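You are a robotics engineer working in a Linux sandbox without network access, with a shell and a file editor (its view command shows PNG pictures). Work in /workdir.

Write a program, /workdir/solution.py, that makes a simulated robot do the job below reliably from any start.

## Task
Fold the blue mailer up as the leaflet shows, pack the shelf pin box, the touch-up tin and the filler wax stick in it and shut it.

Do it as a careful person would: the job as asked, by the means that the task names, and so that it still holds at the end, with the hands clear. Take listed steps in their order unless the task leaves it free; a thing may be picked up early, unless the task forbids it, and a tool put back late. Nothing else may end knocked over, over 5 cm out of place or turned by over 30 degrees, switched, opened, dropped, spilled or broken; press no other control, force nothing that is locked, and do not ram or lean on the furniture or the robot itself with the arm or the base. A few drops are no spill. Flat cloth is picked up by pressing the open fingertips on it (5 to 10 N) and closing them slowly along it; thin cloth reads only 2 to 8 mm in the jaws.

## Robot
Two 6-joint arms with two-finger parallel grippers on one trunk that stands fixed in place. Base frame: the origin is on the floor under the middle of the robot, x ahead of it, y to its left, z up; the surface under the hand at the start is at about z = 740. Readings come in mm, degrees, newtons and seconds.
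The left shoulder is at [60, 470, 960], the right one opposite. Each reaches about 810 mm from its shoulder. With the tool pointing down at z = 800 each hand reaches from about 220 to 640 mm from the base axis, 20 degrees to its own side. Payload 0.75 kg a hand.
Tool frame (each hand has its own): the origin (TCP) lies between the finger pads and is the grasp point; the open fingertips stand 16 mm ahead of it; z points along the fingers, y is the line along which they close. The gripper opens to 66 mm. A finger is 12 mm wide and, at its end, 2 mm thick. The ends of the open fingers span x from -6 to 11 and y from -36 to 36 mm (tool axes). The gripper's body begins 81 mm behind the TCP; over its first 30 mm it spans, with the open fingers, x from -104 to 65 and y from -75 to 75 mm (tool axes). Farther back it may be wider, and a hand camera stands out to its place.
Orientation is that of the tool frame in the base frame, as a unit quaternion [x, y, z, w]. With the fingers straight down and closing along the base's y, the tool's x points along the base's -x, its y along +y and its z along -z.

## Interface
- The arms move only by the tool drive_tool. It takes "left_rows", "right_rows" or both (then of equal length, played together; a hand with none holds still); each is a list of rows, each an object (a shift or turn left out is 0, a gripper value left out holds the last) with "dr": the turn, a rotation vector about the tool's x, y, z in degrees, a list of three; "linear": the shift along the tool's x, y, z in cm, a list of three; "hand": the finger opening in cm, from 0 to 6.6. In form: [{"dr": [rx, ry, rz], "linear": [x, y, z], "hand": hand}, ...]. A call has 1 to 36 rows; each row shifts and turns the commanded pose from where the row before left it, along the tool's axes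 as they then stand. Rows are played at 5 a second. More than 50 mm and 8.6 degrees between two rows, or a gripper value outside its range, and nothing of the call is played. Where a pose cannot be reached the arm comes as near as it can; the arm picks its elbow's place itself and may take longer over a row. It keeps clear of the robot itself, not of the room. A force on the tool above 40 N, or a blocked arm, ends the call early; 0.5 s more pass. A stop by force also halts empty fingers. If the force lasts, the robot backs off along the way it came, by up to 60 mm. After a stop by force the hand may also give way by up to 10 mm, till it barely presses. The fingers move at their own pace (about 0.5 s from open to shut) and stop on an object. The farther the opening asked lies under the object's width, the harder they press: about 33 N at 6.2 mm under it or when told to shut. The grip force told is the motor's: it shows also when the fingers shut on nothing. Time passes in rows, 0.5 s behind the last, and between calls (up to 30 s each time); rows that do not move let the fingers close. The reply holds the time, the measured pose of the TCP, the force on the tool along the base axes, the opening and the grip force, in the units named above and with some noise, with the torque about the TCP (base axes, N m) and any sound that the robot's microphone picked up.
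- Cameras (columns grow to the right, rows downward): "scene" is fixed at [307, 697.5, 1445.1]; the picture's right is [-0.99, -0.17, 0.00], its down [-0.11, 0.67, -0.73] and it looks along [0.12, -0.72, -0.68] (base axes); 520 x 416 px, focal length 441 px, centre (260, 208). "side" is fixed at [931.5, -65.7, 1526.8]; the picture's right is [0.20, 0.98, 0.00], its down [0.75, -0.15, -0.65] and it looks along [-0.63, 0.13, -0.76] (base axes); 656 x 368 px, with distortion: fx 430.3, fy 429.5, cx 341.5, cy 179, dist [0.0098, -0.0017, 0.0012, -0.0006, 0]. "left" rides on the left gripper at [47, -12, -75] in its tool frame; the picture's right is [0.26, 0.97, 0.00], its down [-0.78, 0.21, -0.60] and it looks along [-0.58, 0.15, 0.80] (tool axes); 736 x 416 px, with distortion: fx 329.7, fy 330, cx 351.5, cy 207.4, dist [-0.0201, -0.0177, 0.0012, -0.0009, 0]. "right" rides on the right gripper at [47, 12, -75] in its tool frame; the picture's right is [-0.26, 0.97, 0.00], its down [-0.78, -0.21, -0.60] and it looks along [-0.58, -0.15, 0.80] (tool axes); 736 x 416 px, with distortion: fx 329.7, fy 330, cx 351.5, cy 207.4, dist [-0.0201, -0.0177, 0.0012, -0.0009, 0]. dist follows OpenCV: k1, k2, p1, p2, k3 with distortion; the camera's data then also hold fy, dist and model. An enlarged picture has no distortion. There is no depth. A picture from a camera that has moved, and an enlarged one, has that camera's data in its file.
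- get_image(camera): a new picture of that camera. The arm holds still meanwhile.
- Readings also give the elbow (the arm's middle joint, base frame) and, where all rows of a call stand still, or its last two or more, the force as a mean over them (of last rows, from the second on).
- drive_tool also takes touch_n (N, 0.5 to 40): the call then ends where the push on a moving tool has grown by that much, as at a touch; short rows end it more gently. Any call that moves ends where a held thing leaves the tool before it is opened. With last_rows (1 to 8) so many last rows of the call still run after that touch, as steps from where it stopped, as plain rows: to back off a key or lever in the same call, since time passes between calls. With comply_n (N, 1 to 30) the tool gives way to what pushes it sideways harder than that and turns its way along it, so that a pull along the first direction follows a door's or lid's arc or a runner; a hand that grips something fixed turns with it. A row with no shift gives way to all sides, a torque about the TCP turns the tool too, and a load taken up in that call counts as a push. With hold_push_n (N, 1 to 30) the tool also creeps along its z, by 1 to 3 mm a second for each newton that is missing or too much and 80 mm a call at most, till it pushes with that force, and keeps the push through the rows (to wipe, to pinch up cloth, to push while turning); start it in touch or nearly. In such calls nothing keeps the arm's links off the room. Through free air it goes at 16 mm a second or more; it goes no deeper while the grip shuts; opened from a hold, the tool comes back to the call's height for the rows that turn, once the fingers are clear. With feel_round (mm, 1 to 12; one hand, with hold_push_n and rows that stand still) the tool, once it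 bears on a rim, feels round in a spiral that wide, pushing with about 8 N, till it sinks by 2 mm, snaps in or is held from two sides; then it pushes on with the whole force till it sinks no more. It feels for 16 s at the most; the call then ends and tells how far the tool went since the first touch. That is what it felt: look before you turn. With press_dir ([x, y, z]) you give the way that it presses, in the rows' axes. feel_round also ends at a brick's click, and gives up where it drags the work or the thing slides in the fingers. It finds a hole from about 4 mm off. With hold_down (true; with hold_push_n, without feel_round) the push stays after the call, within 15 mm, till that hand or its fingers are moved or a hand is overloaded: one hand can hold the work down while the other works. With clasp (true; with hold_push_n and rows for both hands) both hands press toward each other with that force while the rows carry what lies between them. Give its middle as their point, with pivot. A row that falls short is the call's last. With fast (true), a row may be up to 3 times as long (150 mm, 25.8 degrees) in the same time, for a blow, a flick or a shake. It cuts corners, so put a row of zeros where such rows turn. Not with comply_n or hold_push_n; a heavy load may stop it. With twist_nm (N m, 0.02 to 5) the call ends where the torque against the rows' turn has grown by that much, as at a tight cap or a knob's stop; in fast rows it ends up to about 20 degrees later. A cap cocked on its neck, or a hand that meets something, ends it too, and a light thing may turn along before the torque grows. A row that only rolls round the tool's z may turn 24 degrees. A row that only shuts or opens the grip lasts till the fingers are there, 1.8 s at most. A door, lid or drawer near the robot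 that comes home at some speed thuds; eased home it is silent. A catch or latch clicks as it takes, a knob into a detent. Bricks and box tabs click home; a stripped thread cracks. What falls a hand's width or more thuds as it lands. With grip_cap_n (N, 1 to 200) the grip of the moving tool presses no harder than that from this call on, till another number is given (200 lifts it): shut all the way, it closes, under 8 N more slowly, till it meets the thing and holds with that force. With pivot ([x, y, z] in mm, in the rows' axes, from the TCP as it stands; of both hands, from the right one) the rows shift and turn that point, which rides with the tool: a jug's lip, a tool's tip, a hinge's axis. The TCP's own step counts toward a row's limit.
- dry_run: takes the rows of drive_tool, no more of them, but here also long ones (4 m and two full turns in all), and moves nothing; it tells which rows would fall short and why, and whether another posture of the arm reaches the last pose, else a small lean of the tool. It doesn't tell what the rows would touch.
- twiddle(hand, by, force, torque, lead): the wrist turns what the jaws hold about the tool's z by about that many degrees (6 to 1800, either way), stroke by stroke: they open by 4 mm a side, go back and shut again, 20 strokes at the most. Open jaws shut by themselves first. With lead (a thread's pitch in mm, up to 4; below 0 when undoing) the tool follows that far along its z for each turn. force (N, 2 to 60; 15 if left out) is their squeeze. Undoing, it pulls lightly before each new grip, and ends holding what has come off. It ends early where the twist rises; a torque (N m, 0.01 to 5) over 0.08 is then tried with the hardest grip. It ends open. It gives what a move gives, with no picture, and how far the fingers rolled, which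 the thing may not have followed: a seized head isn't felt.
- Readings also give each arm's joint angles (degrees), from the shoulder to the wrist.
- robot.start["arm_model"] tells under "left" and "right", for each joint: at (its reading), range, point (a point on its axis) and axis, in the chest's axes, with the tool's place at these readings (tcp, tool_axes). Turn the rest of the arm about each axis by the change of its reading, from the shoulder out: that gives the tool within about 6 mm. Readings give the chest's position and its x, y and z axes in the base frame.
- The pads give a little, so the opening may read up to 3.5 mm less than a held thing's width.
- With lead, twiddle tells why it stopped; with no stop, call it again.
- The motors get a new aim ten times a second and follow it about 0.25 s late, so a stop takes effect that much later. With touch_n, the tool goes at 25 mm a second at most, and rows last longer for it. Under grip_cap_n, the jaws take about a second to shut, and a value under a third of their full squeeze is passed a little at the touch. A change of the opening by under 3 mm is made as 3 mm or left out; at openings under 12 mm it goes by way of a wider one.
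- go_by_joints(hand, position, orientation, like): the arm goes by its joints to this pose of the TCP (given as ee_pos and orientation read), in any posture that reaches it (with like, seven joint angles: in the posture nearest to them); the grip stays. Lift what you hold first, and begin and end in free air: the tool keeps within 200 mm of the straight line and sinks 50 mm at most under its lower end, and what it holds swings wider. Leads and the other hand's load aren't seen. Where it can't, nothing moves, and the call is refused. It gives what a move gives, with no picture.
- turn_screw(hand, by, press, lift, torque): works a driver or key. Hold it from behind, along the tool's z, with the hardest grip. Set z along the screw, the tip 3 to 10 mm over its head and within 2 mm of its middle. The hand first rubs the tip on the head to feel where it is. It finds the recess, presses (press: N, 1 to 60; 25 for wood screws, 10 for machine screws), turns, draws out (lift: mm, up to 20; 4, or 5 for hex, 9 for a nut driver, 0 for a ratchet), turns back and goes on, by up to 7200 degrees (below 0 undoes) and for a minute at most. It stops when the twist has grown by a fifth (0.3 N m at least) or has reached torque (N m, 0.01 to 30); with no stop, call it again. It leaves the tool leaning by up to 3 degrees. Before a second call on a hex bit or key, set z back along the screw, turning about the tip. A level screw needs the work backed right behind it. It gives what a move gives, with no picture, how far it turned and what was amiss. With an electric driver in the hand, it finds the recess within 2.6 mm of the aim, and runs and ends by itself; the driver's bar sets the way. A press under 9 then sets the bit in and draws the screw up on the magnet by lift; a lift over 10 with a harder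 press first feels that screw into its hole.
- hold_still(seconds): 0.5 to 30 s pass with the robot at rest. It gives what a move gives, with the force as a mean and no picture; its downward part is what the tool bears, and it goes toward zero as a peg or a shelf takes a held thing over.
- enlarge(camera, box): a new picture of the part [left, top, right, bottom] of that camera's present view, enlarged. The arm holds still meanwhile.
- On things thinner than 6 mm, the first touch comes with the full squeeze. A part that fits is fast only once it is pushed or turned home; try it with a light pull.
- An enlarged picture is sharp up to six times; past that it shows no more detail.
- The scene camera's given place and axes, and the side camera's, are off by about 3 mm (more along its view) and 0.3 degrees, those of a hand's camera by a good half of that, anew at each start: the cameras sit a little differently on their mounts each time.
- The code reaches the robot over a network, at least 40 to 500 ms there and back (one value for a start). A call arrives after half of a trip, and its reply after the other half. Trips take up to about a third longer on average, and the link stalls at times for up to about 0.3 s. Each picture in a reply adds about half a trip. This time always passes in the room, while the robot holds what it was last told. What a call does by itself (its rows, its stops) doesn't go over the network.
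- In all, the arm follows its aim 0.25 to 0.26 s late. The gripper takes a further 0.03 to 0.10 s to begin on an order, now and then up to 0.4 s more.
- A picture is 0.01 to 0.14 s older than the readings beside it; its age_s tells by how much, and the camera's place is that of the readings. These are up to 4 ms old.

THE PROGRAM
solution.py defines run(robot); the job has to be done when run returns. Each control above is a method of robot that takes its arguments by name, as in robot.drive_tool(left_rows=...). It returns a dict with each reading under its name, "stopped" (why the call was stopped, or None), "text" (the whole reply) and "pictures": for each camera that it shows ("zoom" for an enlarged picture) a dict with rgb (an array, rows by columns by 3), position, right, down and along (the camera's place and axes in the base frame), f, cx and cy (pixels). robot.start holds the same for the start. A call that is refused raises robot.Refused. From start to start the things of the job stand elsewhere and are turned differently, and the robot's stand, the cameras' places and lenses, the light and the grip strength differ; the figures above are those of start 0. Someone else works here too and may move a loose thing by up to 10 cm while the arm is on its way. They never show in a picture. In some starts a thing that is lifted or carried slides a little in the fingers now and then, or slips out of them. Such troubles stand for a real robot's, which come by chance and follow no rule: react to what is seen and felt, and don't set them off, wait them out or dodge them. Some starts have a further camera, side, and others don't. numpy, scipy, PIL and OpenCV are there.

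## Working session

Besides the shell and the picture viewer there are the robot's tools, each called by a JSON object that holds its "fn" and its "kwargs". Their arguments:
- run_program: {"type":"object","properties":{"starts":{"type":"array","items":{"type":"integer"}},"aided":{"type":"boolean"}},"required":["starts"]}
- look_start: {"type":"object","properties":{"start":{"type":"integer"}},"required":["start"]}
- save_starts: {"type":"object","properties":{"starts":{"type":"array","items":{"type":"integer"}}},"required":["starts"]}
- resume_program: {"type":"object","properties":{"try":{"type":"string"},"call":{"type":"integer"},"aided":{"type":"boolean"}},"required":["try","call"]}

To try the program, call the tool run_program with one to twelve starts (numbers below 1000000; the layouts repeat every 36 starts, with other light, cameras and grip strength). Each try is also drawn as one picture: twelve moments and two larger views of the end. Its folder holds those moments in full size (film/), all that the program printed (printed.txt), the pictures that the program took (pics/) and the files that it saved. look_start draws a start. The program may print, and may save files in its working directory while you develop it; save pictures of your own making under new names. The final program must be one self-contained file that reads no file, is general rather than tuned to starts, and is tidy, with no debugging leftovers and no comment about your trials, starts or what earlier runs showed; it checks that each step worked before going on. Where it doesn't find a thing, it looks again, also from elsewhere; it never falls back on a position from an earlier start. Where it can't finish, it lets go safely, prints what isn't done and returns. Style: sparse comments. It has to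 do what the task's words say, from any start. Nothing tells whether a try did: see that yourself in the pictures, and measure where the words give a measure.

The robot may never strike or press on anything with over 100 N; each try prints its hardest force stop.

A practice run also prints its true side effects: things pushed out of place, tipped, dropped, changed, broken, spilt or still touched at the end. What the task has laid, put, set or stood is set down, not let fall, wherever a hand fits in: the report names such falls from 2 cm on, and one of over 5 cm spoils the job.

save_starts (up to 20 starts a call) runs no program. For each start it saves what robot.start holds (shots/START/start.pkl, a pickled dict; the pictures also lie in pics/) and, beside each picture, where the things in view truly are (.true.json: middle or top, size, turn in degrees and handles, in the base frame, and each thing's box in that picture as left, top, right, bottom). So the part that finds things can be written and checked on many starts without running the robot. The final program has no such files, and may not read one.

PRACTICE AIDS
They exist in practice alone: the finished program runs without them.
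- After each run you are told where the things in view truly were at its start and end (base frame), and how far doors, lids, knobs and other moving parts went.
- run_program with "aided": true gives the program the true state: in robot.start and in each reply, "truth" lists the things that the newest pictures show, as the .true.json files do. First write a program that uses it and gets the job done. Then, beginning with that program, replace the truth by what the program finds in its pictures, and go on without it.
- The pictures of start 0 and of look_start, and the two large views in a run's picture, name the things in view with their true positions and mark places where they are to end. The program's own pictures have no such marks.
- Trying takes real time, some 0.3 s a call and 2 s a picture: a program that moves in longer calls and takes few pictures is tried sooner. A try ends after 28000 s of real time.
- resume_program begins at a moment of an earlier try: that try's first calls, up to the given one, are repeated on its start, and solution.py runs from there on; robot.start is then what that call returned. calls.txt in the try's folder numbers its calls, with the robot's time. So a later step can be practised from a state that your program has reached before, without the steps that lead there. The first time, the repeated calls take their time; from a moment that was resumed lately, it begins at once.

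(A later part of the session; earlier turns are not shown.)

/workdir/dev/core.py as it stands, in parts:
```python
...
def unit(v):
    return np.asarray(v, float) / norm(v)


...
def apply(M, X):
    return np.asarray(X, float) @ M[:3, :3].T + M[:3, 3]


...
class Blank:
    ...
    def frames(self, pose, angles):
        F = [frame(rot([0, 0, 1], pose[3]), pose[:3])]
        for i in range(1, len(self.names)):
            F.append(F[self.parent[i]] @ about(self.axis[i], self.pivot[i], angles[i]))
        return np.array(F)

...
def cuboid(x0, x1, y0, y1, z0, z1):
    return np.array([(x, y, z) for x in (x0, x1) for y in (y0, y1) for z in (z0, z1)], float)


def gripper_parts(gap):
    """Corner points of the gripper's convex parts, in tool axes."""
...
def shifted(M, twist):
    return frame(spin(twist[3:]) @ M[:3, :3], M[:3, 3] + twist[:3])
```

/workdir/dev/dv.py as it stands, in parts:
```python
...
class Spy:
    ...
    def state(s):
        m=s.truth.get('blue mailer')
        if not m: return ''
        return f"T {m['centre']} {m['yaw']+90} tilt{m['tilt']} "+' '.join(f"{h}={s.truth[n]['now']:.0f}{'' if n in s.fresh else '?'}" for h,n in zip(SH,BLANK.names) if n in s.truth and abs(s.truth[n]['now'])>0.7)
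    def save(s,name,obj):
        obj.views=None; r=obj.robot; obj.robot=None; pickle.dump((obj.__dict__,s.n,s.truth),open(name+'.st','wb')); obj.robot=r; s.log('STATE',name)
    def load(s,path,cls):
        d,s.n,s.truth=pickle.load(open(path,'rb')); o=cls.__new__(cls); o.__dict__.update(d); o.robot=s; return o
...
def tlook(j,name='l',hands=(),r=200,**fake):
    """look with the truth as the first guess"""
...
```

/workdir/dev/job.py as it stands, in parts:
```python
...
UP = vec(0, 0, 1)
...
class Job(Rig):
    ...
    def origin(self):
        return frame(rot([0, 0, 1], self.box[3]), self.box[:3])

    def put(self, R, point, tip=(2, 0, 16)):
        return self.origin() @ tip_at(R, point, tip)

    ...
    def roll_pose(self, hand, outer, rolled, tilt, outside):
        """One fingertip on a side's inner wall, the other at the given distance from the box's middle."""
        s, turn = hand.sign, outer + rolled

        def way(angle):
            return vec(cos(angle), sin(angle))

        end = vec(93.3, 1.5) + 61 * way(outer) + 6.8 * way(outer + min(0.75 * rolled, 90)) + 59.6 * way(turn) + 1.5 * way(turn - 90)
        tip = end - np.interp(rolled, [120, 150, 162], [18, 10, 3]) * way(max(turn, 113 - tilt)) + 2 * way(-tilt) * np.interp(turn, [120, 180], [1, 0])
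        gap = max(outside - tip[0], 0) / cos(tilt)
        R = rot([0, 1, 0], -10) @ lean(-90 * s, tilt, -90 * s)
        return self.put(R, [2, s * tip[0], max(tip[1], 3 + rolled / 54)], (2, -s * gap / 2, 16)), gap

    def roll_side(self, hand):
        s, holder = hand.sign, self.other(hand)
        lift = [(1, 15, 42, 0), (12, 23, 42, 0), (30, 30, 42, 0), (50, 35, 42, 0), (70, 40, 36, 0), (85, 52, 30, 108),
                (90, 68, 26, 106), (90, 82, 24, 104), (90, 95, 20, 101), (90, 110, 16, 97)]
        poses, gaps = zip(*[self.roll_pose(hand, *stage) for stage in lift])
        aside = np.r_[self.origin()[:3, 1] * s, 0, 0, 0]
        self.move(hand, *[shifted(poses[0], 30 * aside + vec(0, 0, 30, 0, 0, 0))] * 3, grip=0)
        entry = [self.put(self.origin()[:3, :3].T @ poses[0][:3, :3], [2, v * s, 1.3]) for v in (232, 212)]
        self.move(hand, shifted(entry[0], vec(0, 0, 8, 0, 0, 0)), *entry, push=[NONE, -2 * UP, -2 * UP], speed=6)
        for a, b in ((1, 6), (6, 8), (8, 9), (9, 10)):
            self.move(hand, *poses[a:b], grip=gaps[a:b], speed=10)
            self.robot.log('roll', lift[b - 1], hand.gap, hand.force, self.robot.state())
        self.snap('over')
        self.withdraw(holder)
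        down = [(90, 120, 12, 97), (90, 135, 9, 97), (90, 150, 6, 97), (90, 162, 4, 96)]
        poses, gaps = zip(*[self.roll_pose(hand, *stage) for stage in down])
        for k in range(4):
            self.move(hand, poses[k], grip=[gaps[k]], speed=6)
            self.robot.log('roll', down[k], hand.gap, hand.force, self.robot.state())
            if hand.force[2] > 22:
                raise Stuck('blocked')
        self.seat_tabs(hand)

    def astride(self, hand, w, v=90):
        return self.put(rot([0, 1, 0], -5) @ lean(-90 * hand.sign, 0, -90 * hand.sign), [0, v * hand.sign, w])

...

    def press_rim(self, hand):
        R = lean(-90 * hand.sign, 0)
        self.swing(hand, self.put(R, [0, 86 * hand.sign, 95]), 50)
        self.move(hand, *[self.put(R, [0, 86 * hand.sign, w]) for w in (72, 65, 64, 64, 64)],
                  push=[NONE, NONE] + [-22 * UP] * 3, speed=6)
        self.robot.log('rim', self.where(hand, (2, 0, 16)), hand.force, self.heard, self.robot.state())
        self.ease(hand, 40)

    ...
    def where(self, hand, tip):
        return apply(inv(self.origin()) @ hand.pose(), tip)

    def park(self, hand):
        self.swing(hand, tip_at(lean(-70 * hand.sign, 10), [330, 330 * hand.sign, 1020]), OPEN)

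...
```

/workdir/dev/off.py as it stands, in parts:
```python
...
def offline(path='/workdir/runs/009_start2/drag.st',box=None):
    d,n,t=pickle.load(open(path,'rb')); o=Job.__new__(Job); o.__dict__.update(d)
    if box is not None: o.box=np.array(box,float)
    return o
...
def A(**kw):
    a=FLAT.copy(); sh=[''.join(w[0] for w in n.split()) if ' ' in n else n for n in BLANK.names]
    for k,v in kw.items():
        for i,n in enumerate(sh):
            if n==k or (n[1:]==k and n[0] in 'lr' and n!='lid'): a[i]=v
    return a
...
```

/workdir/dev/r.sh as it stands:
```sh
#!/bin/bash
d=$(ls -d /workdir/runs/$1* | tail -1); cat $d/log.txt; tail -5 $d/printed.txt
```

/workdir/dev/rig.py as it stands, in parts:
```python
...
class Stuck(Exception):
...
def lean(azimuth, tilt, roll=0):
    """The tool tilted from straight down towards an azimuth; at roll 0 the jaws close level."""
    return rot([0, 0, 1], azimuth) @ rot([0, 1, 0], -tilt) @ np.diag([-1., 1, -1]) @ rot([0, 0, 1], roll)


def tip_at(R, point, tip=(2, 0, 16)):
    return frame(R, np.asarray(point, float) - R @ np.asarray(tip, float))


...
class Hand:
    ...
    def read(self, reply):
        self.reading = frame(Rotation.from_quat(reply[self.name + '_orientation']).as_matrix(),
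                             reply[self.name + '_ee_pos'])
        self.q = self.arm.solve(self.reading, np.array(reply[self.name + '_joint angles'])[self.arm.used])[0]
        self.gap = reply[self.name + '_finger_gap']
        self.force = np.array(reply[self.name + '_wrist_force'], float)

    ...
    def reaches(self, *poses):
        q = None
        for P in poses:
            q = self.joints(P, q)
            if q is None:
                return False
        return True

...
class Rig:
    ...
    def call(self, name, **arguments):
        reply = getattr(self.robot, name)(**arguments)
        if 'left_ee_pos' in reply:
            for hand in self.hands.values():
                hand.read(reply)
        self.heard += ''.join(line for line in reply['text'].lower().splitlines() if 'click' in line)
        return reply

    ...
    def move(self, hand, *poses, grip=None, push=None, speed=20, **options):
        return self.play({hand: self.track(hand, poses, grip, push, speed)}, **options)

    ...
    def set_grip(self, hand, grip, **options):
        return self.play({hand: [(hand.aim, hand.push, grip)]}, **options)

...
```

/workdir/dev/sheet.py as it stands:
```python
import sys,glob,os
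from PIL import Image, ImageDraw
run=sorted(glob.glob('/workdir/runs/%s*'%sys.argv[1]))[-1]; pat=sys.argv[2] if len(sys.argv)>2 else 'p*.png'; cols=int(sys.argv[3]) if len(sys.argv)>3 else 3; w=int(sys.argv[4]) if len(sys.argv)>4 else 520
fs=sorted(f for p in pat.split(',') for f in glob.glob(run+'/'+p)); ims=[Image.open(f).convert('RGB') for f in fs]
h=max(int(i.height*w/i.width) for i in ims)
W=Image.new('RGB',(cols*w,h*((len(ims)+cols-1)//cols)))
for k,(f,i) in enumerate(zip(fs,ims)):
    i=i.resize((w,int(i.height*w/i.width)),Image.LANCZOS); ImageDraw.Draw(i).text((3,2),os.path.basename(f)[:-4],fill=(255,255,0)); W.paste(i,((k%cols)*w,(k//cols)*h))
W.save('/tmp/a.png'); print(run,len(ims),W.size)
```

{"fn": "resume_program", "kwargs": {"try": "044_start2", "call": 312, "aided": true}}

```text
start 2: the program crashed; ended at 690 s after 18 calls; force stops 1, the hardest at 44 N; side effects: sp box is still touched; picture: runs/046_start2/film.png
truly, at the start (base frame, mm): blue mailer middle [355.0, 51.0, 741.0], turned -98.0 degrees; shelf pin box middle [428.0, 408.0, 749.0], turned -58.0 degrees; blue mailer inside top [359.0, 51.0, 743.0], turned -98.0 degrees; touch-up tin middle [602.0, 251.0, 749.0], turned -122.0 degrees; filler wax stick middle [445.0, -258.0, 748.0], turned -22.0 degrees; blue mailer right outer wall middle [338.0, -71.0, 741.0], turned to -0.0 degrees (shut 90.0, open 0.0); blue mailer right wall top middle [333.0, -105.0, 741.0], turned to 0.0 degrees (shut 90.0, open 0.0); blue mailer right back ear middle [421.0, -73.0, 741.0], turned to 0.0 degrees (shut 90.0, open 0.0); blue mailer right front ear middle [257.0, -50.0, 741.0], turned to -0.0 degrees (shut 90.0, open 0.0); blue mailer right inner wall middle [328.0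, -138.0, 741.0], turned to 0.0 degrees (shut 90.0, open 0.0); blue mailer left inner wall middle [381.0, 241.0, 741.0], turned to 0.0 degrees (shut 90.0, open 0.0); blue mailer back wall middle [439.0, 40.0, 741.0], turned to -0.0 degrees (shut 90.0, open 0.0); blue mailer left wall top middle [376.0, 208.0, 741.0], turned to 0.0 degrees (shut 90.0, open 0.0); blue mailer front wall middle [271.0, 63.0, 741.0], turned to 0.0 degrees (shut 90.0, open 0.0); blue mailer right lid wing middle [506.0, -75.0, 741.0], turned to 0.0 degrees (shut 90.0, open 0.0); blue mailer left outer wall middle [372.0, 174.0, 741.0], turned to -0.0 degrees (shut 90.0, open 0.0)
truly, at the end (base frame, mm): blue mailer middle [361.0, -2.0, 741.0], turned -89.0 degrees; shelf pin box middle [428.0, 408.0, 749.0], turned -58.0 degrees; blue mailer inside top [365.0, -2.0, 743.0], turned -89.0 degrees; touch-up tin middle [602.0, 251.0, 749.0], turned -122.0 degrees; filler wax stick middle [445.0, -258.0, 748.0], turned -22.0 degrees; blue mailer left inner wall middle [360.0, 84.0, 773.0], turned to 90.0 degrees (shut 90.0, open 0.0); blue mailer right inner wall middle [363.0, -191.0, 754.0], turned to 25.6 degrees (shut 90.0, open 0.0); blue mailer left outer wall middle [359.0, 91.0, 772.0], turned to 89.5 degrees (shut 90.0, open 0.0); blue mailer left front ear middle [328.0, 87.0, 771.0], turned to 89.5 degrees (shut 90.0, open 0.0); blue mailer left back ear middle [391.0, 88.0, 771.0], turned to 89.5 degrees (shut 90.0, open 0.0); blue mailer left wall top middle [359.0, 88.0, 803.0], turned to 89.3 degrees (shut 90.0, open 0.0); blue mailer front wall middle [306.0, -3.0, 772.0], turned to 88.3 degrees (shut 90.0, open 0.0); blue mailer back wall middle [416.0, -2.0, 772.0], turned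 to 88.2 degrees (shut 90.0, open 0.0); blue mailer right wall top middle [363.0, -160.0, 742.0], turned to -0.8 degrees (shut 90.0, open 0.0); blue mailer right outer wall middle [362.0, -126.0, 742.0], turned to 0.1 degrees (shut 90.0, open 0.0); blue mailer right front ear middle [331.0, -89.0, 771.0], turned to 99.2 degrees (shut 90.0, open 0.0)
truly, parts that move: blue mailer right outer wall turns from 90 (shut) to 0 (open) degrees: -0 at the start, -0 to 0.8 on the way, 0.1 at the end; blue mailer right wall top turns from 90 (shut) to 0 (open) degrees: 0 at the start, -0.8 to 12.3 on the way, -0.8 at the end; blue mailer right back ear turns from 90 (shut) to 0 (open) degrees: 0 at the start, 0 to 96.6 on the way, 96.5 at the end; blue mailer right front ear turns from 90 (shut) to 0 (open) degrees: -0 at the start, -0 to 99.2 on the way, 99.2 at the end; blue mailer right inner wall turns from 90 (shut) to 0 (open) degrees: 0 at the start, 0 to 52.7 on the way, 25.6 at the end; blue mailer left inner wall turns from 90 (shut) to 0 (open) degrees: 0 at the start, 0 to 90 on the way, 90 at the end; blue mailer back wall turns from 90 (shut) to 0 (open) degrees: -0 at the start, -0 to 88.2 on the way, 88.2 at the end; blue mailer left wall top turns from 90 (shut) to 0 (open) degrees: 0 at the start, 0 to 90.6 on the way, 89.3 at the end
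Traceback (most recent call last):
  File "solution.py", line 11, in run
    j.roll_side(Rr); j.park(L); tlook(j,'rolled'); j.press_rim(Rr); j.park(Rr); tlook(j,'box')
    ~~~~~~~~~~~^^^^
  File "/workdir/dev/job.py", line 293, in roll_side
    self.move(hand, shifted(entry[0], vec(0, 0, 8, 0, 0, 0)), *entry, push=[NONE, -2 * UP, -2 * UP], speed=6)
    ~~~~~~~~~^^^^^^^^^^^^^^^^^^^^^^^^^^^^^^^^^^^^^^^^^^^^^^^^^^^^^^^^^^^^^^^^^^^^^^^^^^^^^^^^^^^^^^^^^^^^^^^^
  File "/workdir/dev/rig.py", line 185, in move
    return self.play({hand: self.track(hand, poses, grip, push, speed)}, **options)
           ~~~~~~~~~^^^^^^^^^^^^^^^^^^^^^^^^^^^^^^^^^^^^^^^^^^^^^^^^^^^^^^^^^^^^^^^
  File "/workdir/dev/rig.py", line 163, in play
    raise Stuck(why)
rig.Stuck: stopped in row 11 (right hand): the force on the tool passed its limit at 44 N (the readings are from after the stop); the commanded pose is now the measured one
```

```bash
cd /workdir; dev/r.sh 046 | sed 's/front=88.\? //; s/lid=-5..\? //; s/lfe=90.\? lbe=90.\? lw=15.\? //; s/lo=90.\? lt=...\? li=...\? //'
```

```text
318 LOOK held [361.6  -1.  740.    0.4] 0.92 T [360.0, -3.0, 741.0] 0.0 tilt0 back=88 rfe=99? rbe=97
322 miss -2.0 [  -2.4 -218.7   -0.4] [ -7.  -11.5   3.9]
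324 scoop [  -1.  -186.7   54.2] [-2.  -5.2  0.7] T [361.0, -2.0, 741.0] 1.0 tilt0 back=88 rfe=99 rbe=97 rt=12 ri=51
328 LOOK crack [361.7  -0.1 740.    0.8] 0.9 T [361.0, -2.0, 741.0] 1.0 tilt0 back=88 rfe=99 rbe=96 rt=-1 ri=26
328 STATE crack
330 NOTE drive_tool stopped in row 11 (right hand): the force on the tool passed its limit at 44 N (the readings are from after the stop); the commanded pose is now the measured one {'stops so far': '1, the hardest at 44 N'}
    return self.play({hand: self.track(hand, poses, grip, push, speed)}, **options)
           ~~~~~~~~~^^^^^^^^^^^^^^^^^^^^^^^^^^^^^^^^^^^^^^^^^^^^^^^^^^^^^^^^^^^^^^^
  File "/workdir/dev/rig.py", line 163, in play
    raise Stuck(why)
rig.Stuck: stopped in row 11 (right hand): the force on the tool passed its limit at 44 N (the readings are from after the stop); the commanded pose is now the measured one
```

```bash
cd /workdir; ls runs/046_start2/film | tail -5; python3 dev/sheet.py 046 'film/*1[0-9]*.png' 3 520
```

```text
07_690s.png
08_690s.png
09_690s.png
10_690s.png
11_690s.png
/workdir/runs/046_start2 2 (1560, 325)
```

View /workdir/runs/046_start2/film.png

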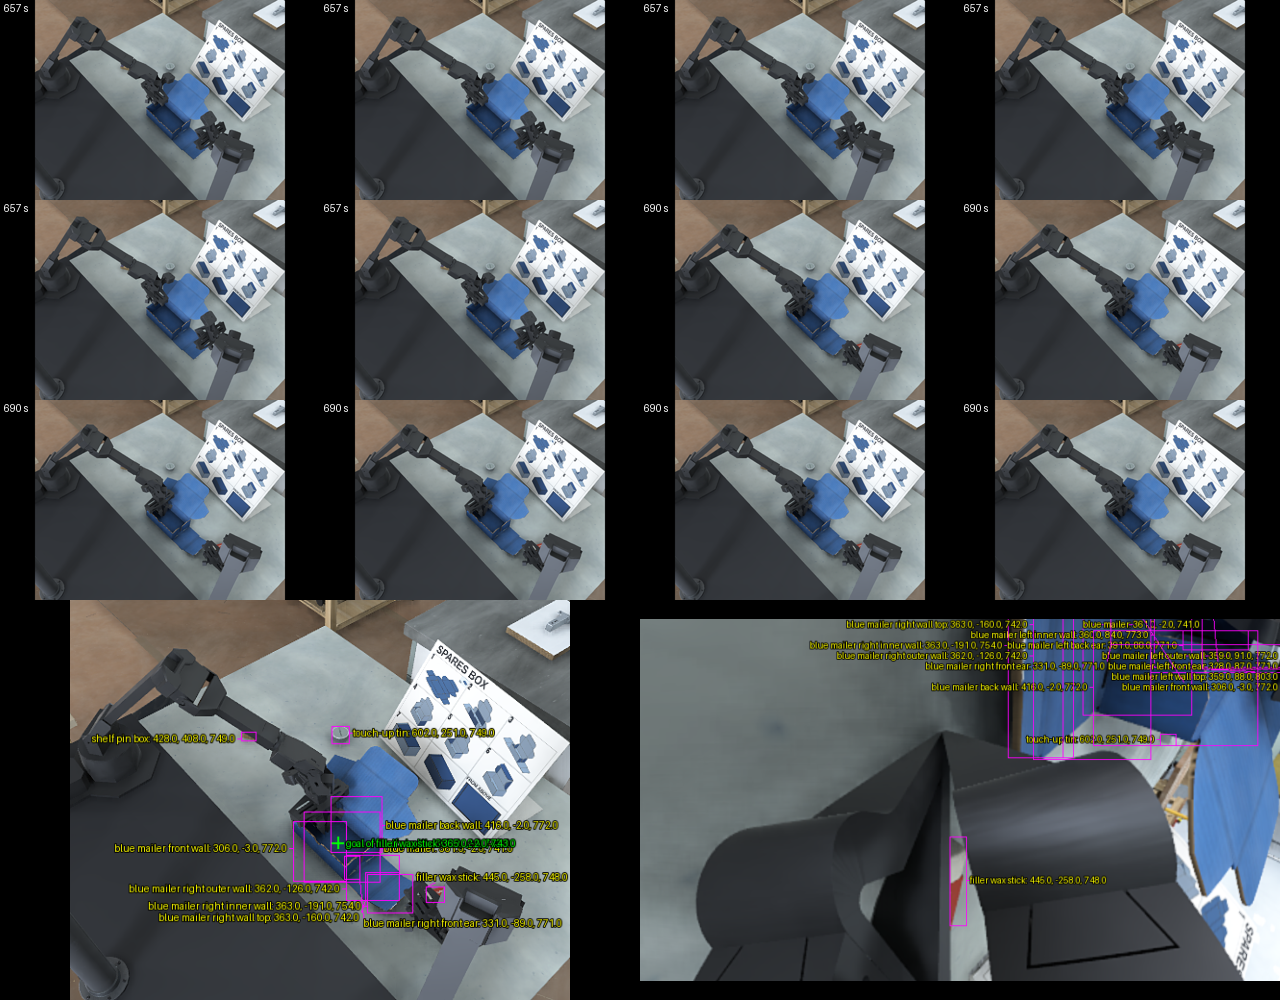

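```bash
cd /workdir
python3 - <<'E'
p='/workdir/dev/job.py'; s=open(p).read()
a=s.index("        entry = ["); b=s.index("        for a, b in ((1, 6)")
s=s[:a]+"        self.move(hand, shifted(poses[0], 18 * aside), speed=12)\n"+s[b:].replace("((1, 6), (6, 8)","((0, 6), (6, 8)")
s=s.replace("max(tip[1], 3 + rolled / 54)","max(tip[1], 6)")
open(p,'w').write(s)
E
cat > solution.py <<'E'
import sys; sys.path.insert(0,'/workdir/dev')
from dv import *
from job import *
def run(robot):
    spy=Spy(robot); j=spy.load('/workdir/runs/046_start2/crack.st',Job)
    L,Rr=j.left,j.right
    j.roll_side(Rr); j.park(L); tlook(j,'rolled'); j.press_rim(Rr); j.park(Rr); tlook(j,'box')
    spy.save('box',j)
E
python3 dev/fake.py
```

```text
right [ 14. -16.  82.  -6.  22. -79.] [ 53.  40. 135. 103.  76.  60.] step 21.4
left [ 22. -15.  79.   7.  50. -48.] [ 53.  45. 111.   9.  78. 140.] step 6.8
CLOSE run:7 roll_side:294 (18, 'right', 'rail/wrist')
CLOSE roll_side:297 withdraw:80 (15, 'left', 'cam/rail')
```

{"fn": "resume_program", "kwargs": {"try": "046_start2", "call": 328, "aided": true}}

```text
start 2: the program crashed; ended at 732 s after 25 calls; force stops 1, the hardest at 44 N; side effects: sp box is still touched; sp box right side is still touched; sp box right inner is still touched; picture: runs/047_start2/film.png
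truly, at the start (base frame, mm): blue mailer middle [355.0, 51.0, 741.0], turned -98.0 degrees; shelf pin box middle [428.0, 408.0, 749.0], turned -58.0 degrees; blue mailer inside top [359.0, 51.0, 743.0], turned -98.0 degrees; touch-up tin middle [602.0, 251.0, 749.0], turned -122.0 degrees; filler wax stick middle [445.0, -258.0, 748.0], turned -22.0 degrees; blue mailer right outer wall middle [338.0, -71.0, 741.0], turned to -0.0 degrees (shut 90.0, open 0.0); blue mailer right wall top middle [333.0, -105.0, 741.0], turned to 0.0 degrees (shut 90.0, open 0.0); blue mailer right back ear middle [421.0, -73.0, 741.0], turned to 0.0 degrees (shut 90.0, open 0.0); blue mailer right front ear middle [257.0, -50.0, 741.0], turned to -0.0 degrees (shut 90.0, open 0.0); blue mailer right inner wall middle [328.0, -138.0, 741.0], turned to 0.0 degrees (shut 90.0, open 0.0); blue mailer left inner wall middle [381.0, 241.0, 741.0], turned to 0.0 degrees (shut 90.0, open 0.0); blue mailer back wall middle [439.0, 40.0, 741.0], turned to -0.0 degrees (shut 90.0, open 0.0); blue mailer left wall top middle [376.0, 208.0, 741.0], turned to 0.0 degrees (shut 90.0, open 0.0); blue mailer front wall middle [271.0, 63.0, 741.0], turned to 0.0 degrees (shut 90.0, open 0.0); blue mailer right lid wing middle [506.0, -75.0, 741.0], turned to 0.0 degrees (shut 90.0, open 0.0); blue mailer left outer wall middle [372.0, 174.0, 741.0], turned to -0.0 degrees (shut 90.0, open 0.0)
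truly, at the end (base frame, mm): blue mailer middle [348.0, -15.0, 741.0], turned -88.0 degrees; shelf pin box middle [428.0, 408.0, 749.0], turned -58.0 degrees; blue mailer inside top [352.0, -15.0, 743.0], turned -88.0 degrees; touch-up tin middle [602.0, 251.0, 749.0], turned -122.0 degrees; filler wax stick middle [445.0, -258.0, 748.0], turned -22.0 degrees; blue mailer right outer wall middle [352.0, -108.0, 772.0], turned to 90.4 degrees (shut 90.0, open 0.0); blue mailer right inner wall middle [351.0, -102.0, 776.0], turned to 119.1 degrees (shut 90.0, open 0.0); blue mailer right back ear middle [382.0, -104.0, 771.0], turned to 89.9 degrees (shut 90.0, open 0.0); blue mailer right front ear middle [321.0, -106.0, 771.0], turned to 89.9 degrees (shut 90.0, open 0.0); blue mailer right wall top middle [352.0, -105.0, 804.0], turned to 60.5 degrees (shut 90.0, open 0.0); blue mailer left wall top middle [344.0, 75.0, 803.0], turned to 89.3 degrees (shut 90.0, open 0.0); blue mailer left lid wing middle [441.0, 92.0, 835.0], turned to 14.9 degrees (shut 90.0, open 0.0); blue mailer back wall middle [403.0, -13.0, 772.0], turned to 88.7 degrees (shut 90.0, open 0.0); blue mailer front wall middle [293.0, -17.0, 772.0], turned to 88.8 degrees (shut 90.0, open 0.0); blue mailer left outer wall middle [344.0, 78.0, 772.0], turned to 89.5 degrees (shut 90.0, open 0.0); blue mailer left inner wall middle [344.0, 71.0, 773.0], turned to 90.1 degrees (shut 90.0, open 0.0)
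truly, parts that move: blue mailer right outer wall turns from 90 (shut) to 0 (open) degrees: -0 at the start, -0 to 90.5 on the way, 90.4 at the end; blue mailer right wall top turns from 90 (shut) to 0 (open) degrees: 0 at the start, -0.8 to 60.5 on the way, 60.5 at the end; blue mailer right back ear turns from 90 (shut) to 0 (open) degrees: 0 at the start, 0 to 96.6 on the way, 89.9 at the end; blue mailer right front ear turns from 90 (shut) to 0 (open) degrees: -0 at the start, -0 to 99.2 on the way, 89.9 at the end; blue mailer right inner wall turns from 90 (shut) to 0 (open) degrees: 0 at the start, 0 to 140.8 on the way, 119.1 at the end; blue mailer left inner wall turns from 90 (shut) to 0 (open) degrees: 0 at the start, 0 to 90.1 on the way, 90.1 at the end; blue mailer back wall turns from 90 (shut) to 0 (open) degrees: -0 at the start, -0 to 88.7 on the way, 88.7 at the end; blue mailer left wall top turns from 90 (shut) to 0 (open) degrees: 0 at the start, 0 to 90.6 on the way, 89.3 at the end
Traceback (most recent call last):
  File "solution.py", line 7, in run
    j.roll_side(Rr); j.park(L); tlook(j,'rolled'); j.press_rim(Rr); j.park(Rr); tlook(j,'box')
    ~~~~~~~~~~~^^^^
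  File "/workdir/dev/job.py", line 305, in roll_side
    self.seat_tabs(hand)
    ~~~~~~~~~~~~~~^^^^^^
  File "/workdir/dev/job.py", line 324, in seat_tabs
    self.move(hand, *[self.astride(hand, w) for w in (32, 22, 14, 14, 14)], push=-1.6 * squeeze * UP, speed=4)
    ~~~~~~~~~^^^^^^^^^^^^^^^^^^^^^^^^^^^^^^^^^^^^^^^^^^^^^^^^^^^^^^^^^^^^^^^^^^^^^^^^^^^^^^^^^^^^^^^^^^^^^^^^^
  File "/workdir/dev/rig.py", line 185, in move
    return self.play({hand: self.track(hand, poses, grip, push, speed)}, **options)
           ~~~~~~~~~^^^^^^^^^^^^^^^^^^^^^^^^^^^^^^^^^^^^^^^^^^^^^^^^^^^^^^^^^^^^^^^
  File "/workdir/dev/rig.py", line 163, in play
    raise Stuck(why)
rig.Stuck: stopped in row 12 (right hand): the force on the tool passed its limit at 44 N (the readings are from after the stop); the commanded pose is now the measured one
```

```bash
cd /workdir; dev/r.sh 047 | sed 's/front=88.\? //; s/lid=-5..\? //; s/lfe=90.\? lbe=90.\? lw=15.\? //; s/lo=90.\? lt=...\? li=...\? //'
```

```text
331 roll (85, 52, 30, 108) 47.5 [-4.7 -4.7  3.8] T [361.0, -2.0, 741.0] 1.0 tilt0 back=88 rfe=99 rbe=96 ro=76 rt=12 ri=59
332 roll (90, 82, 24, 104) 61.4 [-4.  -5.1  3.1] T [361.0, -2.0, 741.0] 1.0 tilt0 back=88 rfe=99 rbe=96 ro=85 rt=13 ri=80
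333 roll (90, 95, 20, 101) 58.3 [-4.5 -5.4  3.1] T [361.0, -2.0, 741.0] 1.0 tilt0 back=88 rfe=99 rbe=96 ro=87 rt=13 ri=90
334 roll (90, 110, 16, 97) 52.6 [-4.1 -4.8  3.1] T [361.0, -2.0, 741.0] 1.0 tilt0 back=88 rfe=99 rbe=96 ro=89 rt=12 ri=102
338 roll (90, 120, 12, 97) 48.6 [-3.5 -5.6  3.3] T [361.0, -2.0, 741.0] 1.0 tilt0 back=88 rfe=99 rbe=96 ro=90 rt=11 ri=112
339 roll (90, 135, 9, 97) 45.8 [-4.2 -6.1  3.4] T [361.0, -1.0, 741.0] 1.0 tilt0 back=88 rfe=93 rbe=92 ro=87 rt=10 ri=126
340 roll (90, 150, 6, 97) 37.2 [-3.7 -5.3  3.5] T [360.0, 1.0, 741.0] 1.0 tilt0 back=88 rfe=90 rbe=90 ro=90 rt=9 ri=141
341 roll (90, 162, 4, 96) 27.5 [-1.9 -2.6  4.2] T [358.0, -2.0, 743.0] 2.0 tilt1 back=88 rfe=90 rbe=90 ro=90 rt=22 ri=136
342 squeeze 8.4 [-1.8 -1.3 -3.3]  T [357.0, -4.0, 749.0] 1.0 tilt4 back=88 rfe=90 rbe=90 ro=90 rt=57 ri=123
345 drag 8.8 [  -8.2 -101.2    2.7] [-3.  -1.3 32.3]  T [347.0, -14.0, 741.0] 2.0 tilt0 front=89 back=88 rfe=90 rbe=90 ro=90 rt=60 ri=119
349 drag 8.8 [  -9.  -102.7    2.8] [-3.9 -3.  34.8]  T [348.0, -16.0, 741.0] 2.0 tilt0 front=89 back=89 rfe=90 rbe=90 ro=90 rt=60 ri=119
353 NOTE drive_tool stopped in row 12 (right hand): the force on the tool passed its limit at 44 N (the readings are from after the stop); the commanded pose is now the measured one {'stops so far': '1, the hardest at 44 N'}
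    return self.play({hand: self.track(hand, poses, grip, push, speed)}, **options)
           ~~~~~~~~~^^^^^^^^^^^^^^^^^^^^^^^^^^^^^^^^^^^^^^^^^^^^^^^^^^^^^^^^^^^^^^^
  File "/workdir/dev/rig.py", line 163, in play
    raise Stuck(why)
rig.Stuck: stopped in row 12 (right hand): the force on the tool passed its limit at 44 N (the readings are from after the stop); the commanded pose is now the measured one
```

```bash
cd /workdir
python3 - <<'E'
p='/workdir/dev/job.py'; s=open(p).read()
a=s.index("    def astride("); b=s.index("    def press_rim")
s=s[:a]+'''    def astride(self, hand, w, v=90, tilt=0):
        return self.put(rot([0, 1, 0], -5) @ lean(-90 * hand.sign, tilt, -90 * hand.sign), [0, v * hand.sign, w])

    def seat_tabs(self, hand):
        """Squeezes the inner wall home at its foot, then drags it down till its tabs click into their slots."""
        self.heard = ''
        for _ in range(4):
            self.move(hand, *[self.astride(hand, 6, v) for v in (87, 90, 90, 90, 90)], grip=0)
            self.robot.log('squeeze', hand.gap, hand.force, self.heard, self.robot.state())
            if hand.gap < 10:
                break
            self.set_grip(hand, 27)
        else:
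            raise Stuck('not home')
        self.move(hand, *[self.astride(hand, w) for w in (6, 6, 46)], grip=18, speed=10)
        for squeeze in range(4):
            self.move(hand, *[self.astride(hand, 46, 90, 3)] * 4, grip=0)
            self.robot.log('pinch', hand.gap, self.where(hand, (2, 0, 16)), hand.force, self.heard, self.robot.state())
            self.move(hand, self.astride(hand, 46, 90, 3), self.astride(hand, 46, 92, -14), push=-20 * UP, speed=8)
            self.robot.log('twist', hand.gap, self.where(hand, (2, 0, 16)), hand.force, self.heard, self.robot.state())
            self.call('hold_still', seconds=2)
            self.robot.log('held', hand.gap, self.where(hand, (2, 0, 16)), hand.force, self.heard, self.robot.state())
            self.move(hand, self.astride(hand, 44, 92, -14))
            self.move(hand, self.astride(hand, 44, 92, -14), self.astride(hand, 46, 90, 3), grip=17)
            self.robot.log('loose', hand.gap, self.where(hand, (2, 0, 16)), hand.force, self.heard, self.robot.state())
            if self.heard.count('click') >= 2:
                break
        self.move(hand, *[self.astride(hand, w) for w in (46, 46, 100)], grip=26, grip_cap_n=200)

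'''+s[b:]
open(p,'w').write(s)
E
python3 dev/fake.py
```

```text
right [ 14. -16.  76. -10.  22. -79.] [ 56.  43. 135. 103.  76.  62.] step 21.4
left [ 22. -15.  79.   7.  50. -48.] [ 53.  45. 111.   9.  78. 140.] step 6.8
CLOSE run:7 roll_side:294 (18, 'right', 'rail/wrist')
CLOSE roll_side:297 withdraw:80 (15, 'left', 'cam/rail')
```

{"fn": "resume_program", "kwargs": {"try": "046_start2", "call": 328, "aided": true}}

```text
start 2: the program ran to its end; ended at 776 s after 45 calls; force stops 0; side effects: none; picture: runs/048_start2/film.png
truly, at the start (base frame, mm): blue mailer middle [355.0, 51.0, 741.0], turned -98.0 degrees; shelf pin box middle [428.0, 408.0, 749.0], turned -58.0 degrees; blue mailer inside top [359.0, 51.0, 743.0], turned -98.0 degrees; touch-up tin middle [602.0, 251.0, 749.0], turned -122.0 degrees; filler wax stick middle [445.0, -258.0, 748.0], turned -22.0 degrees; blue mailer right outer wall middle [338.0, -71.0, 741.0], turned to -0.0 degrees (shut 90.0, open 0.0); blue mailer right wall top middle [333.0, -105.0, 741.0], turned to 0.0 degrees (shut 90.0, open 0.0); blue mailer right back ear middle [421.0, -73.0, 741.0], turned to 0.0 degrees (shut 90.0, open 0.0); blue mailer right front ear middle [257.0, -50.0, 741.0], turned to -0.0 degrees (shut 90.0, open 0.0); blue mailer right inner wall middle [328.0, -138.0, 741.0], turned to 0.0 degrees (shut 90.0, open 0.0); blue mailer left inner wall middle [381.0, 241.0, 741.0], turned to 0.0 degrees (shut 90.0, open 0.0); blue mailer back wall middle [439.0, 40.0, 741.0], turned to -0.0 degrees (shut 90.0, open 0.0); blue mailer left wall top middle [376.0, 208.0, 741.0], turned to 0.0 degrees (shut 90.0, open 0.0); blue mailer front wall middle [271.0, 63.0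, 741.0], turned to 0.0 degrees (shut 90.0, open 0.0); blue mailer right lid wing middle [506.0, -75.0, 741.0], turned to 0.0 degrees (shut 90.0, open 0.0); blue mailer left outer wall middle [372.0, 174.0, 741.0], turned to -0.0 degrees (shut 90.0, open 0.0)
truly, at the end (base frame, mm): blue mailer middle [309.0, 3.0, 741.0], turned -91.0 degrees; shelf pin box middle [428.0, 408.0, 749.0], turned -58.0 degrees; blue mailer inside top [313.0, 3.0, 743.0], turned -91.0 degrees; touch-up tin middle [602.0, 251.0, 749.0], turned -122.0 degrees; filler wax stick middle [445.0, -258.0, 748.0], turned -22.0 degrees; blue mailer left lid wing middle [411.0, 104.0, 832.0], turned to 15.0 degrees (shut 90.0, open 0.0); blue mailer right wall top middle [306.0, -137.0, 785.0], turned to 36.4 degrees (shut 90.0, open 0.0); blue mailer right lid wing middle [409.0, -104.0, 826.0], turned to -1.4 degrees (shut 90.0, open 0.0); blue mailer right inner wall middle [307.0, -110.0, 801.0], turned to 77.0 degrees (shut 90.0, open 0.0); blue mailer left wall top middle [312.0, 93.0, 803.0], turned to 89.2 degrees (shut 90.0, open 0.0); blue mailer right outer wall middle [306.0, -113.0, 762.0], turned to 41.4 degrees (shut 90.0, open 0.0); blue mailer left outer wall middle [312.0, 97.0, 772.0], turned to 89.5 degrees (shut 90.0, open 0.0); blue mailer left inner wall middle [311.0, 89.0, 773.0], turned to 90.1 degrees (shut 90.0, open 0.0); blue mailer left front ear middle [281.0, 94.0, 771.0], turned to 89.5 degrees (shut 90.0, open 0.0); blue mailer right back ear middle [338.0, -90.0, 771.0], turned to 84.3 degrees (shut 90.0, open 0.0); blue mailer right front ear middle [276.0, -86.0, 771.0], turned to 89.7 degrees (shut 90.0, open 0.0)
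truly, parts that move: blue mailer right outer wall turns from 90 (shut) to 0 (open) degrees: -0 at the start, -0 to 90.5 on the way, 41.4 at the end; blue mailer right wall top turns from 90 (shut) to 0 (open) degrees: 0 at the start, -0.8 to 64.3 on the way, 36.4 at the end; blue mailer right back ear turns from 90 (shut) to 0 (open) degrees: 0 at the start, 0 to 96.5 on the way, 84.3 at the end; blue mailer right front ear turns from 90 (shut) to 0 (open) degrees: -0 at the start, -0 to 99.2 on the way, 89.7 at the end; blue mailer right inner wall turns from 90 (shut) to 0 (open) degrees: 0 at the start, 0 to 141 on the way, 77 at the end; blue mailer left inner wall turns from 90 (shut) to 0 (open) degrees: 0 at the start, 0 to 90.1 on the way, 90.1 at the end; blue mailer back wall turns from 90 (shut) to 0 (open) degrees: -0 at the start, -0 to 89.1 on the way, 89 at the end; blue mailer left wall top turns from 90 (shut) to 0 (open) degrees: 0 at the start, 0 to 89.3 on the way, 89.2 at the end
```

```bash
cd /workdir; dev/r.sh 048 | sed 's/front=8..\? //; s/lid=-5..\? //; s/lfe=90.\? lbe=90.\? lw=15.\? //; s/lo=90.\? lt=...\? li=...\? //; s/rfe=90.\? rbe=90.\? //' | tail -n +8
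```

```text
341 roll (90, 162, 4, 96) 27.7 [-4.5 -6.   3.7] T [359.0, -3.0, 743.0] 2.0 tilt1 back=88 ro=90 rt=22 ri=136
342 squeeze 8.4 [ 2.7  1.5 -3. ]  T [359.0, -4.0, 750.0] 1.0 tilt4 back=88 ro=90 rt=56 ri=124
344 pinch 8.4 [  0.3 -91.4  43.7] [5.1 6.9 0.2]  T [355.0, -4.0, 785.0] 0.0 tilt26 back=88? ro=90 rt=58 ri=122
345 twist 11.9 [ -5.9 -91.8  36.8] [-7.4 -9.2 14.8]  T [351.0, -3.0, 765.0] 0.0 tilt19 back=88? ro=90 rt=60 ri=119
346 held 12.5 [ -6.2 -91.6  35.6] [-6.5 -7.6 12.9]  T [351.0, -3.0, 765.0] 0.0 tilt19 back=88? ro=90 rt=62 ri=118
348 loose 15.4 [  0.2 -91.2  44.4] [ 4.8  8.2 -3.5]  T [347.0, -8.0, 771.0] 4.0 tilt26 back=88? ro=90 rt=50 ri=122
349 pinch 8.1 [ -0.3 -92.   43.7] [ 5.   6.8 -0.4]  T [352.0, -5.0, 780.0] 1.0 tilt26 back=88? ro=90 rt=60 ri=120
350 twist 12.5 [ -6.1 -92.   38.1] [ -8.2 -10.8  15.4]  T [349.0, -4.0, 765.0] 0.0 tilt20 back=88? ro=90 rt=62 ri=118
351 held 13.2 [ -7.  -91.9  36.8] [-6.7 -7.4 15.2]  T [349.0, -3.0, 765.0] -1.0 tilt20 back=88? ro=90 rt=64 ri=116
353 loose 16.9 [  0.8 -91.4  44.9] [ 5.1  6.7 -2.9]  T [348.0, -9.0, 770.0] 4.0 tilt26 back=88? ro=90 rt=53 ri=119
354 pinch 8.1 [ -0.1 -92.2  44.3] [5.3 6.8 0.2]  T [352.0, -5.0, 778.0] 0.0 tilt25 back=88? ro=90 rt=60 ri=120
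355 twist 12.8 [ -6.2 -92.9  36.3] [ -7.1 -10.5  14.1]  T [349.0, -4.0, 762.0] 0.0 tilt16 back=88? ro=90 rt=62 ri=117
356 held 13.4 [ -6.7 -92.7  35. ] [-5.9 -6.6 12.2]  T [349.0, -4.0, 761.0] 0.0 tilt16 back=89 ro=90 rt=64 ri=116
358 loose 16.9 [  0.4 -91.9  44.8] [ 5.1  7.4 -3.5]  T [342.0, -10.0, 770.0] 6.0 tilt28 back=89? ro=90 rt=51 ri=120
359 pinch 8.1 [  0.6 -91.7  45. ] [ 3.9  6.1 -0.5]  T [351.0, -4.0, 778.0] 0.0 tilt26 back=89? ro=90 rt=59 ri=120
360 twist 13.6 [ -6.7 -94.3  34.4] [-6.  -8.5 15. ]  T [347.0, -5.0, 760.0] 0.0 tilt16 back=89 ro=90 rt=63 ri=117
361 held 14.3 [ -7.2 -94.   34.1] [-5.1 -7.4 11.9]  T [347.0, -5.0, 760.0] 0.0 tilt16 back=89 ro=90 rt=64 ri=116
363 loose 17.4 [  0.4 -91.9  44.5] [ 5.1  7.2 -4.8]  T [348.0, -9.0, 769.0] 1.0 tilt27 back=89 ro=90 rt=51 ri=119
367 LOOK rolled [335.9 -16.8 740.    5.1] 0.01 T [336.0, -19.0, 797.0] 5.0 tilt40 back=89 ro=89 rt=46 ri=112
369 rim [ -2.9 -98.1  53.5] [-0.5 -5.4 20.7]  T [307.0, 1.0, 753.0] -1.0 tilt7 back=89 lid=-63 rfe=90 rbe=84 rw=-10 ro=40 rt=46 ri=78
373 LOOK box [310.6   5.5 740.   -1.5] 0.91 T [309.0, 3.0, 741.0] -1.0 tilt0 back=89? lid=-62? rfe=90? rbe=84 rw=-1 ro=41 rt=36 ri=77
373 STATE box
```

```bash
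cd /workdir
cat > dev/geo.py <<'E'
"""fast convex clearances in blank axes"""
from off import *
def hull(X):
    e=ConvexHull(X).equations[:,:3]; e=np.unique(np.round(e,3),axis=0); c=X.mean(0)
    return X,e,c,norm(X-c,axis=1).max()
def moved(M,H): return apply(M,H[0]),H[1]@M[:3,:3].T,apply(M,H[2]),H[3]
def sep(A,B,far=40):
    d=norm(A[2]-B[2])-A[3]-B[3]
    if d>far: return d
    n=np.vstack([A[1],-B[1],unit(B[2]-A[2])])
    a,b=A[0]@n.T,B[0]@n.T
    s=b.min(0)-a.max(0); k=s.argmax(); best=s[k]
    if 0<best<far or -6<best<=0:
        n2=np.cross(A[1][:,None],B[1][None]).reshape(-1,3); l=norm(n2,axis=1); n2=n2[l>0.1]/l[l>0.1,None]
        best=max(best,((B[0]@n2.T).min(0)-(A[0]@n2.T).max(0)).max())
    return best
_G={}
def grip(P,gap):
    gap=round(gap)
    if gap not in _G: _G[gap]=[hull(X) for X in gripper_parts(gap)+[cuboid(-38,38,-38,38,-260,-150)]]
    return [moved(P,H) for H in _G[gap]]
GN=PN+['wrist']
_P=[hull(np.vstack([np.c_[o,np.zeros(len(o))],np.c_[o,np.full(len(o),3.)]])) for o in BLANK.outline]
def panels(angles,x=360,skip=()):
    F=BLANK.frames(vec(0,0,0,0),angles)
    d={n:moved(M,H) for n,M,H in zip(BLANK.names,F,_P) if n not in skip}
    d['table']=hull(cuboid(-170,400,-600,600,-40,0)); d['bench']=hull(BENCH-[x,0,740])
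    return d
def worst(G,D,skip=()):
    r=[(sep(g,h),a,b) for a,g in zip(GN,G) for b,h in (D.items() if isinstance(D,dict) else zip(GN,D)) if not (a[0]=='f' and b in skip)]
    return min(r)
def report(G,D,lim=8):
    r=sorted((round(sep(g,h)),a,b) for a,g in zip(GN,G) for b,h in (D.items() if isinstance(D,dict) else zip(GN,D)))
    return '; '.join(f'{a}/{b} {d}' for d,a,b in r if d<lim)
E
cat > /tmp/s1.py <<'E'
import sys; sys.path.insert(0,'/workdir/dev')
from geo import *
j=offline('/workdir/runs/046_start2/crack.st',[360,0,740,0])
D=panels(A(front=89,back=88,lid=-52,fe=90,be=90,o=90,t=65,i=115,lw=15))
rng=np.random.default_rng(0)
As=[];Bs=[]
for roll in (-90,90):
  for ln in range(-40,41,10):
    for w in (8,22,35):
      for u in range(-40,41,8):
        P=tip_at(rot([0,1,0],ln)@lean(-90,0,roll),[u,90,w]); G=grip(P,10)
        c=worst(G,D,('left outer','left top','left inner','left front ear','left back ear','floor','table'))[0]
        if c>4 and j.left.reaches(j.origin()@P): As.append(((roll,ln,w,u),c,G))
print(len(As))
for _ in range(2500):
    u,az,t,r=rng.choice([-42,-34,34,42]),rng.uniform(30,150),rng.uniform(10,65),rng.choice([0,180,90,-90,45,-45,135,-135])
    P=tip_at(lean(az,t,r),[u,88,68]); G=grip(P,0)
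    c=worst(G,D,('left outer','left top','left inner','left front ear','left back ear'))[0]
    if c>6 and j.right.reaches(j.origin()@P): Bs.append(((int(u),round(az),round(t),int(r)),c,G))
print(len(Bs))
def quick(a,b):
    m=99
    for g in a:
        for h in b:
            m=min(m,sep(g,h,25))
            if m<5: return m
    return m
res=[]
import time; t0=time.time()
while time.time()-t0<200:
    a=As[rng.integers(len(As))]; b=Bs[rng.integers(len(Bs))]
    if a[0][3]*b[0][0]>0: continue
    m=quick(a[2],b[2])
    if m>5: res.append((round(min(m,a[1]*2,b[1]*1.5)),round(m),a[0],round(a[1]),b[0],round(b[1])))
res.sort(reverse=True)
print(len(res))
for r in res[:22]: print(r)
print('low')
for r in [r for r in res if r[2][2]==8][:12]: print(r)
E
python3 /tmp/s1.py
```

```text
169
1137
191
(10, 20, (-90, 0, 35, 32), 6, (-34, 32, 56, -90), 6)
(10, 20, (-90, 0, 35, 32), 6, (-34, 32, 56, -90), 6)
(10, 20, (-90, 0, 35, 32), 6, (-34, 32, 56, -90), 6)
(10, 20, (-90, 0, 35, 32), 6, (-34, 32, 56, -90), 6)
(10, 20, (-90, 0, 35, 32), 6, (-34, 32, 56, -90), 6)
(10, 20, (-90, 0, 35, 32), 6, (-34, 32, 56, -90), 6)
(10, 20, (-90, 0, 35, 32), 6, (-34, 32, 56, -90), 6)
(10, 20, (-90, 0, 35, 32), 6, (-34, 32, 56, -90), 6)
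(10, 20, (-90, 0, 35, 32), 6, (-34, 32, 56, -90), 6)
(10, 20, (-90, 0, 35, 32), 6, (-34, 32, 56, -90), 6)
(10, 20, (-90, 0, 35, 32), 6, (-34, 32, 56, -90), 6)
(10, 20, (-90, 0, 35, 32), 6, (-34, 32, 56, -90), 6)
(10, 20, (-90, 0, 35, 32), 6, (-34, 32, 56, -90), 6)
(10, 20, (-90, 0, 35, 32), 6, (-34, 32, 56, -90), 6)
(10, 20, (-90, 0, 35, 32), 6, (-34, 32, 56, -90), 6)
(10, 17, (-90, 0, 35, 32), 6, (-34, 35, 55, -90), 7)
(10, 17, (-90, 0, 35, 32), 6, (-34, 35, 55, -90), 7)
(10, 17, (-90, 0, 35, 32), 6, (-34, 35, 55, -90), 7)
(10, 17, (-90, 0, 35, 32), 6, (-34, 35, 55, -90), 7)
(10, 17, (-90, 0, 35, 32), 6, (-34, 35, 55, -90), 7)
(10, 17, (-90, 0, 35, 32), 6, (-34, 35, 55, -90), 7)
(10, 17, (-90, 0, 35, 32), 6, (-34, 35, 55, -90), 7)
low
```

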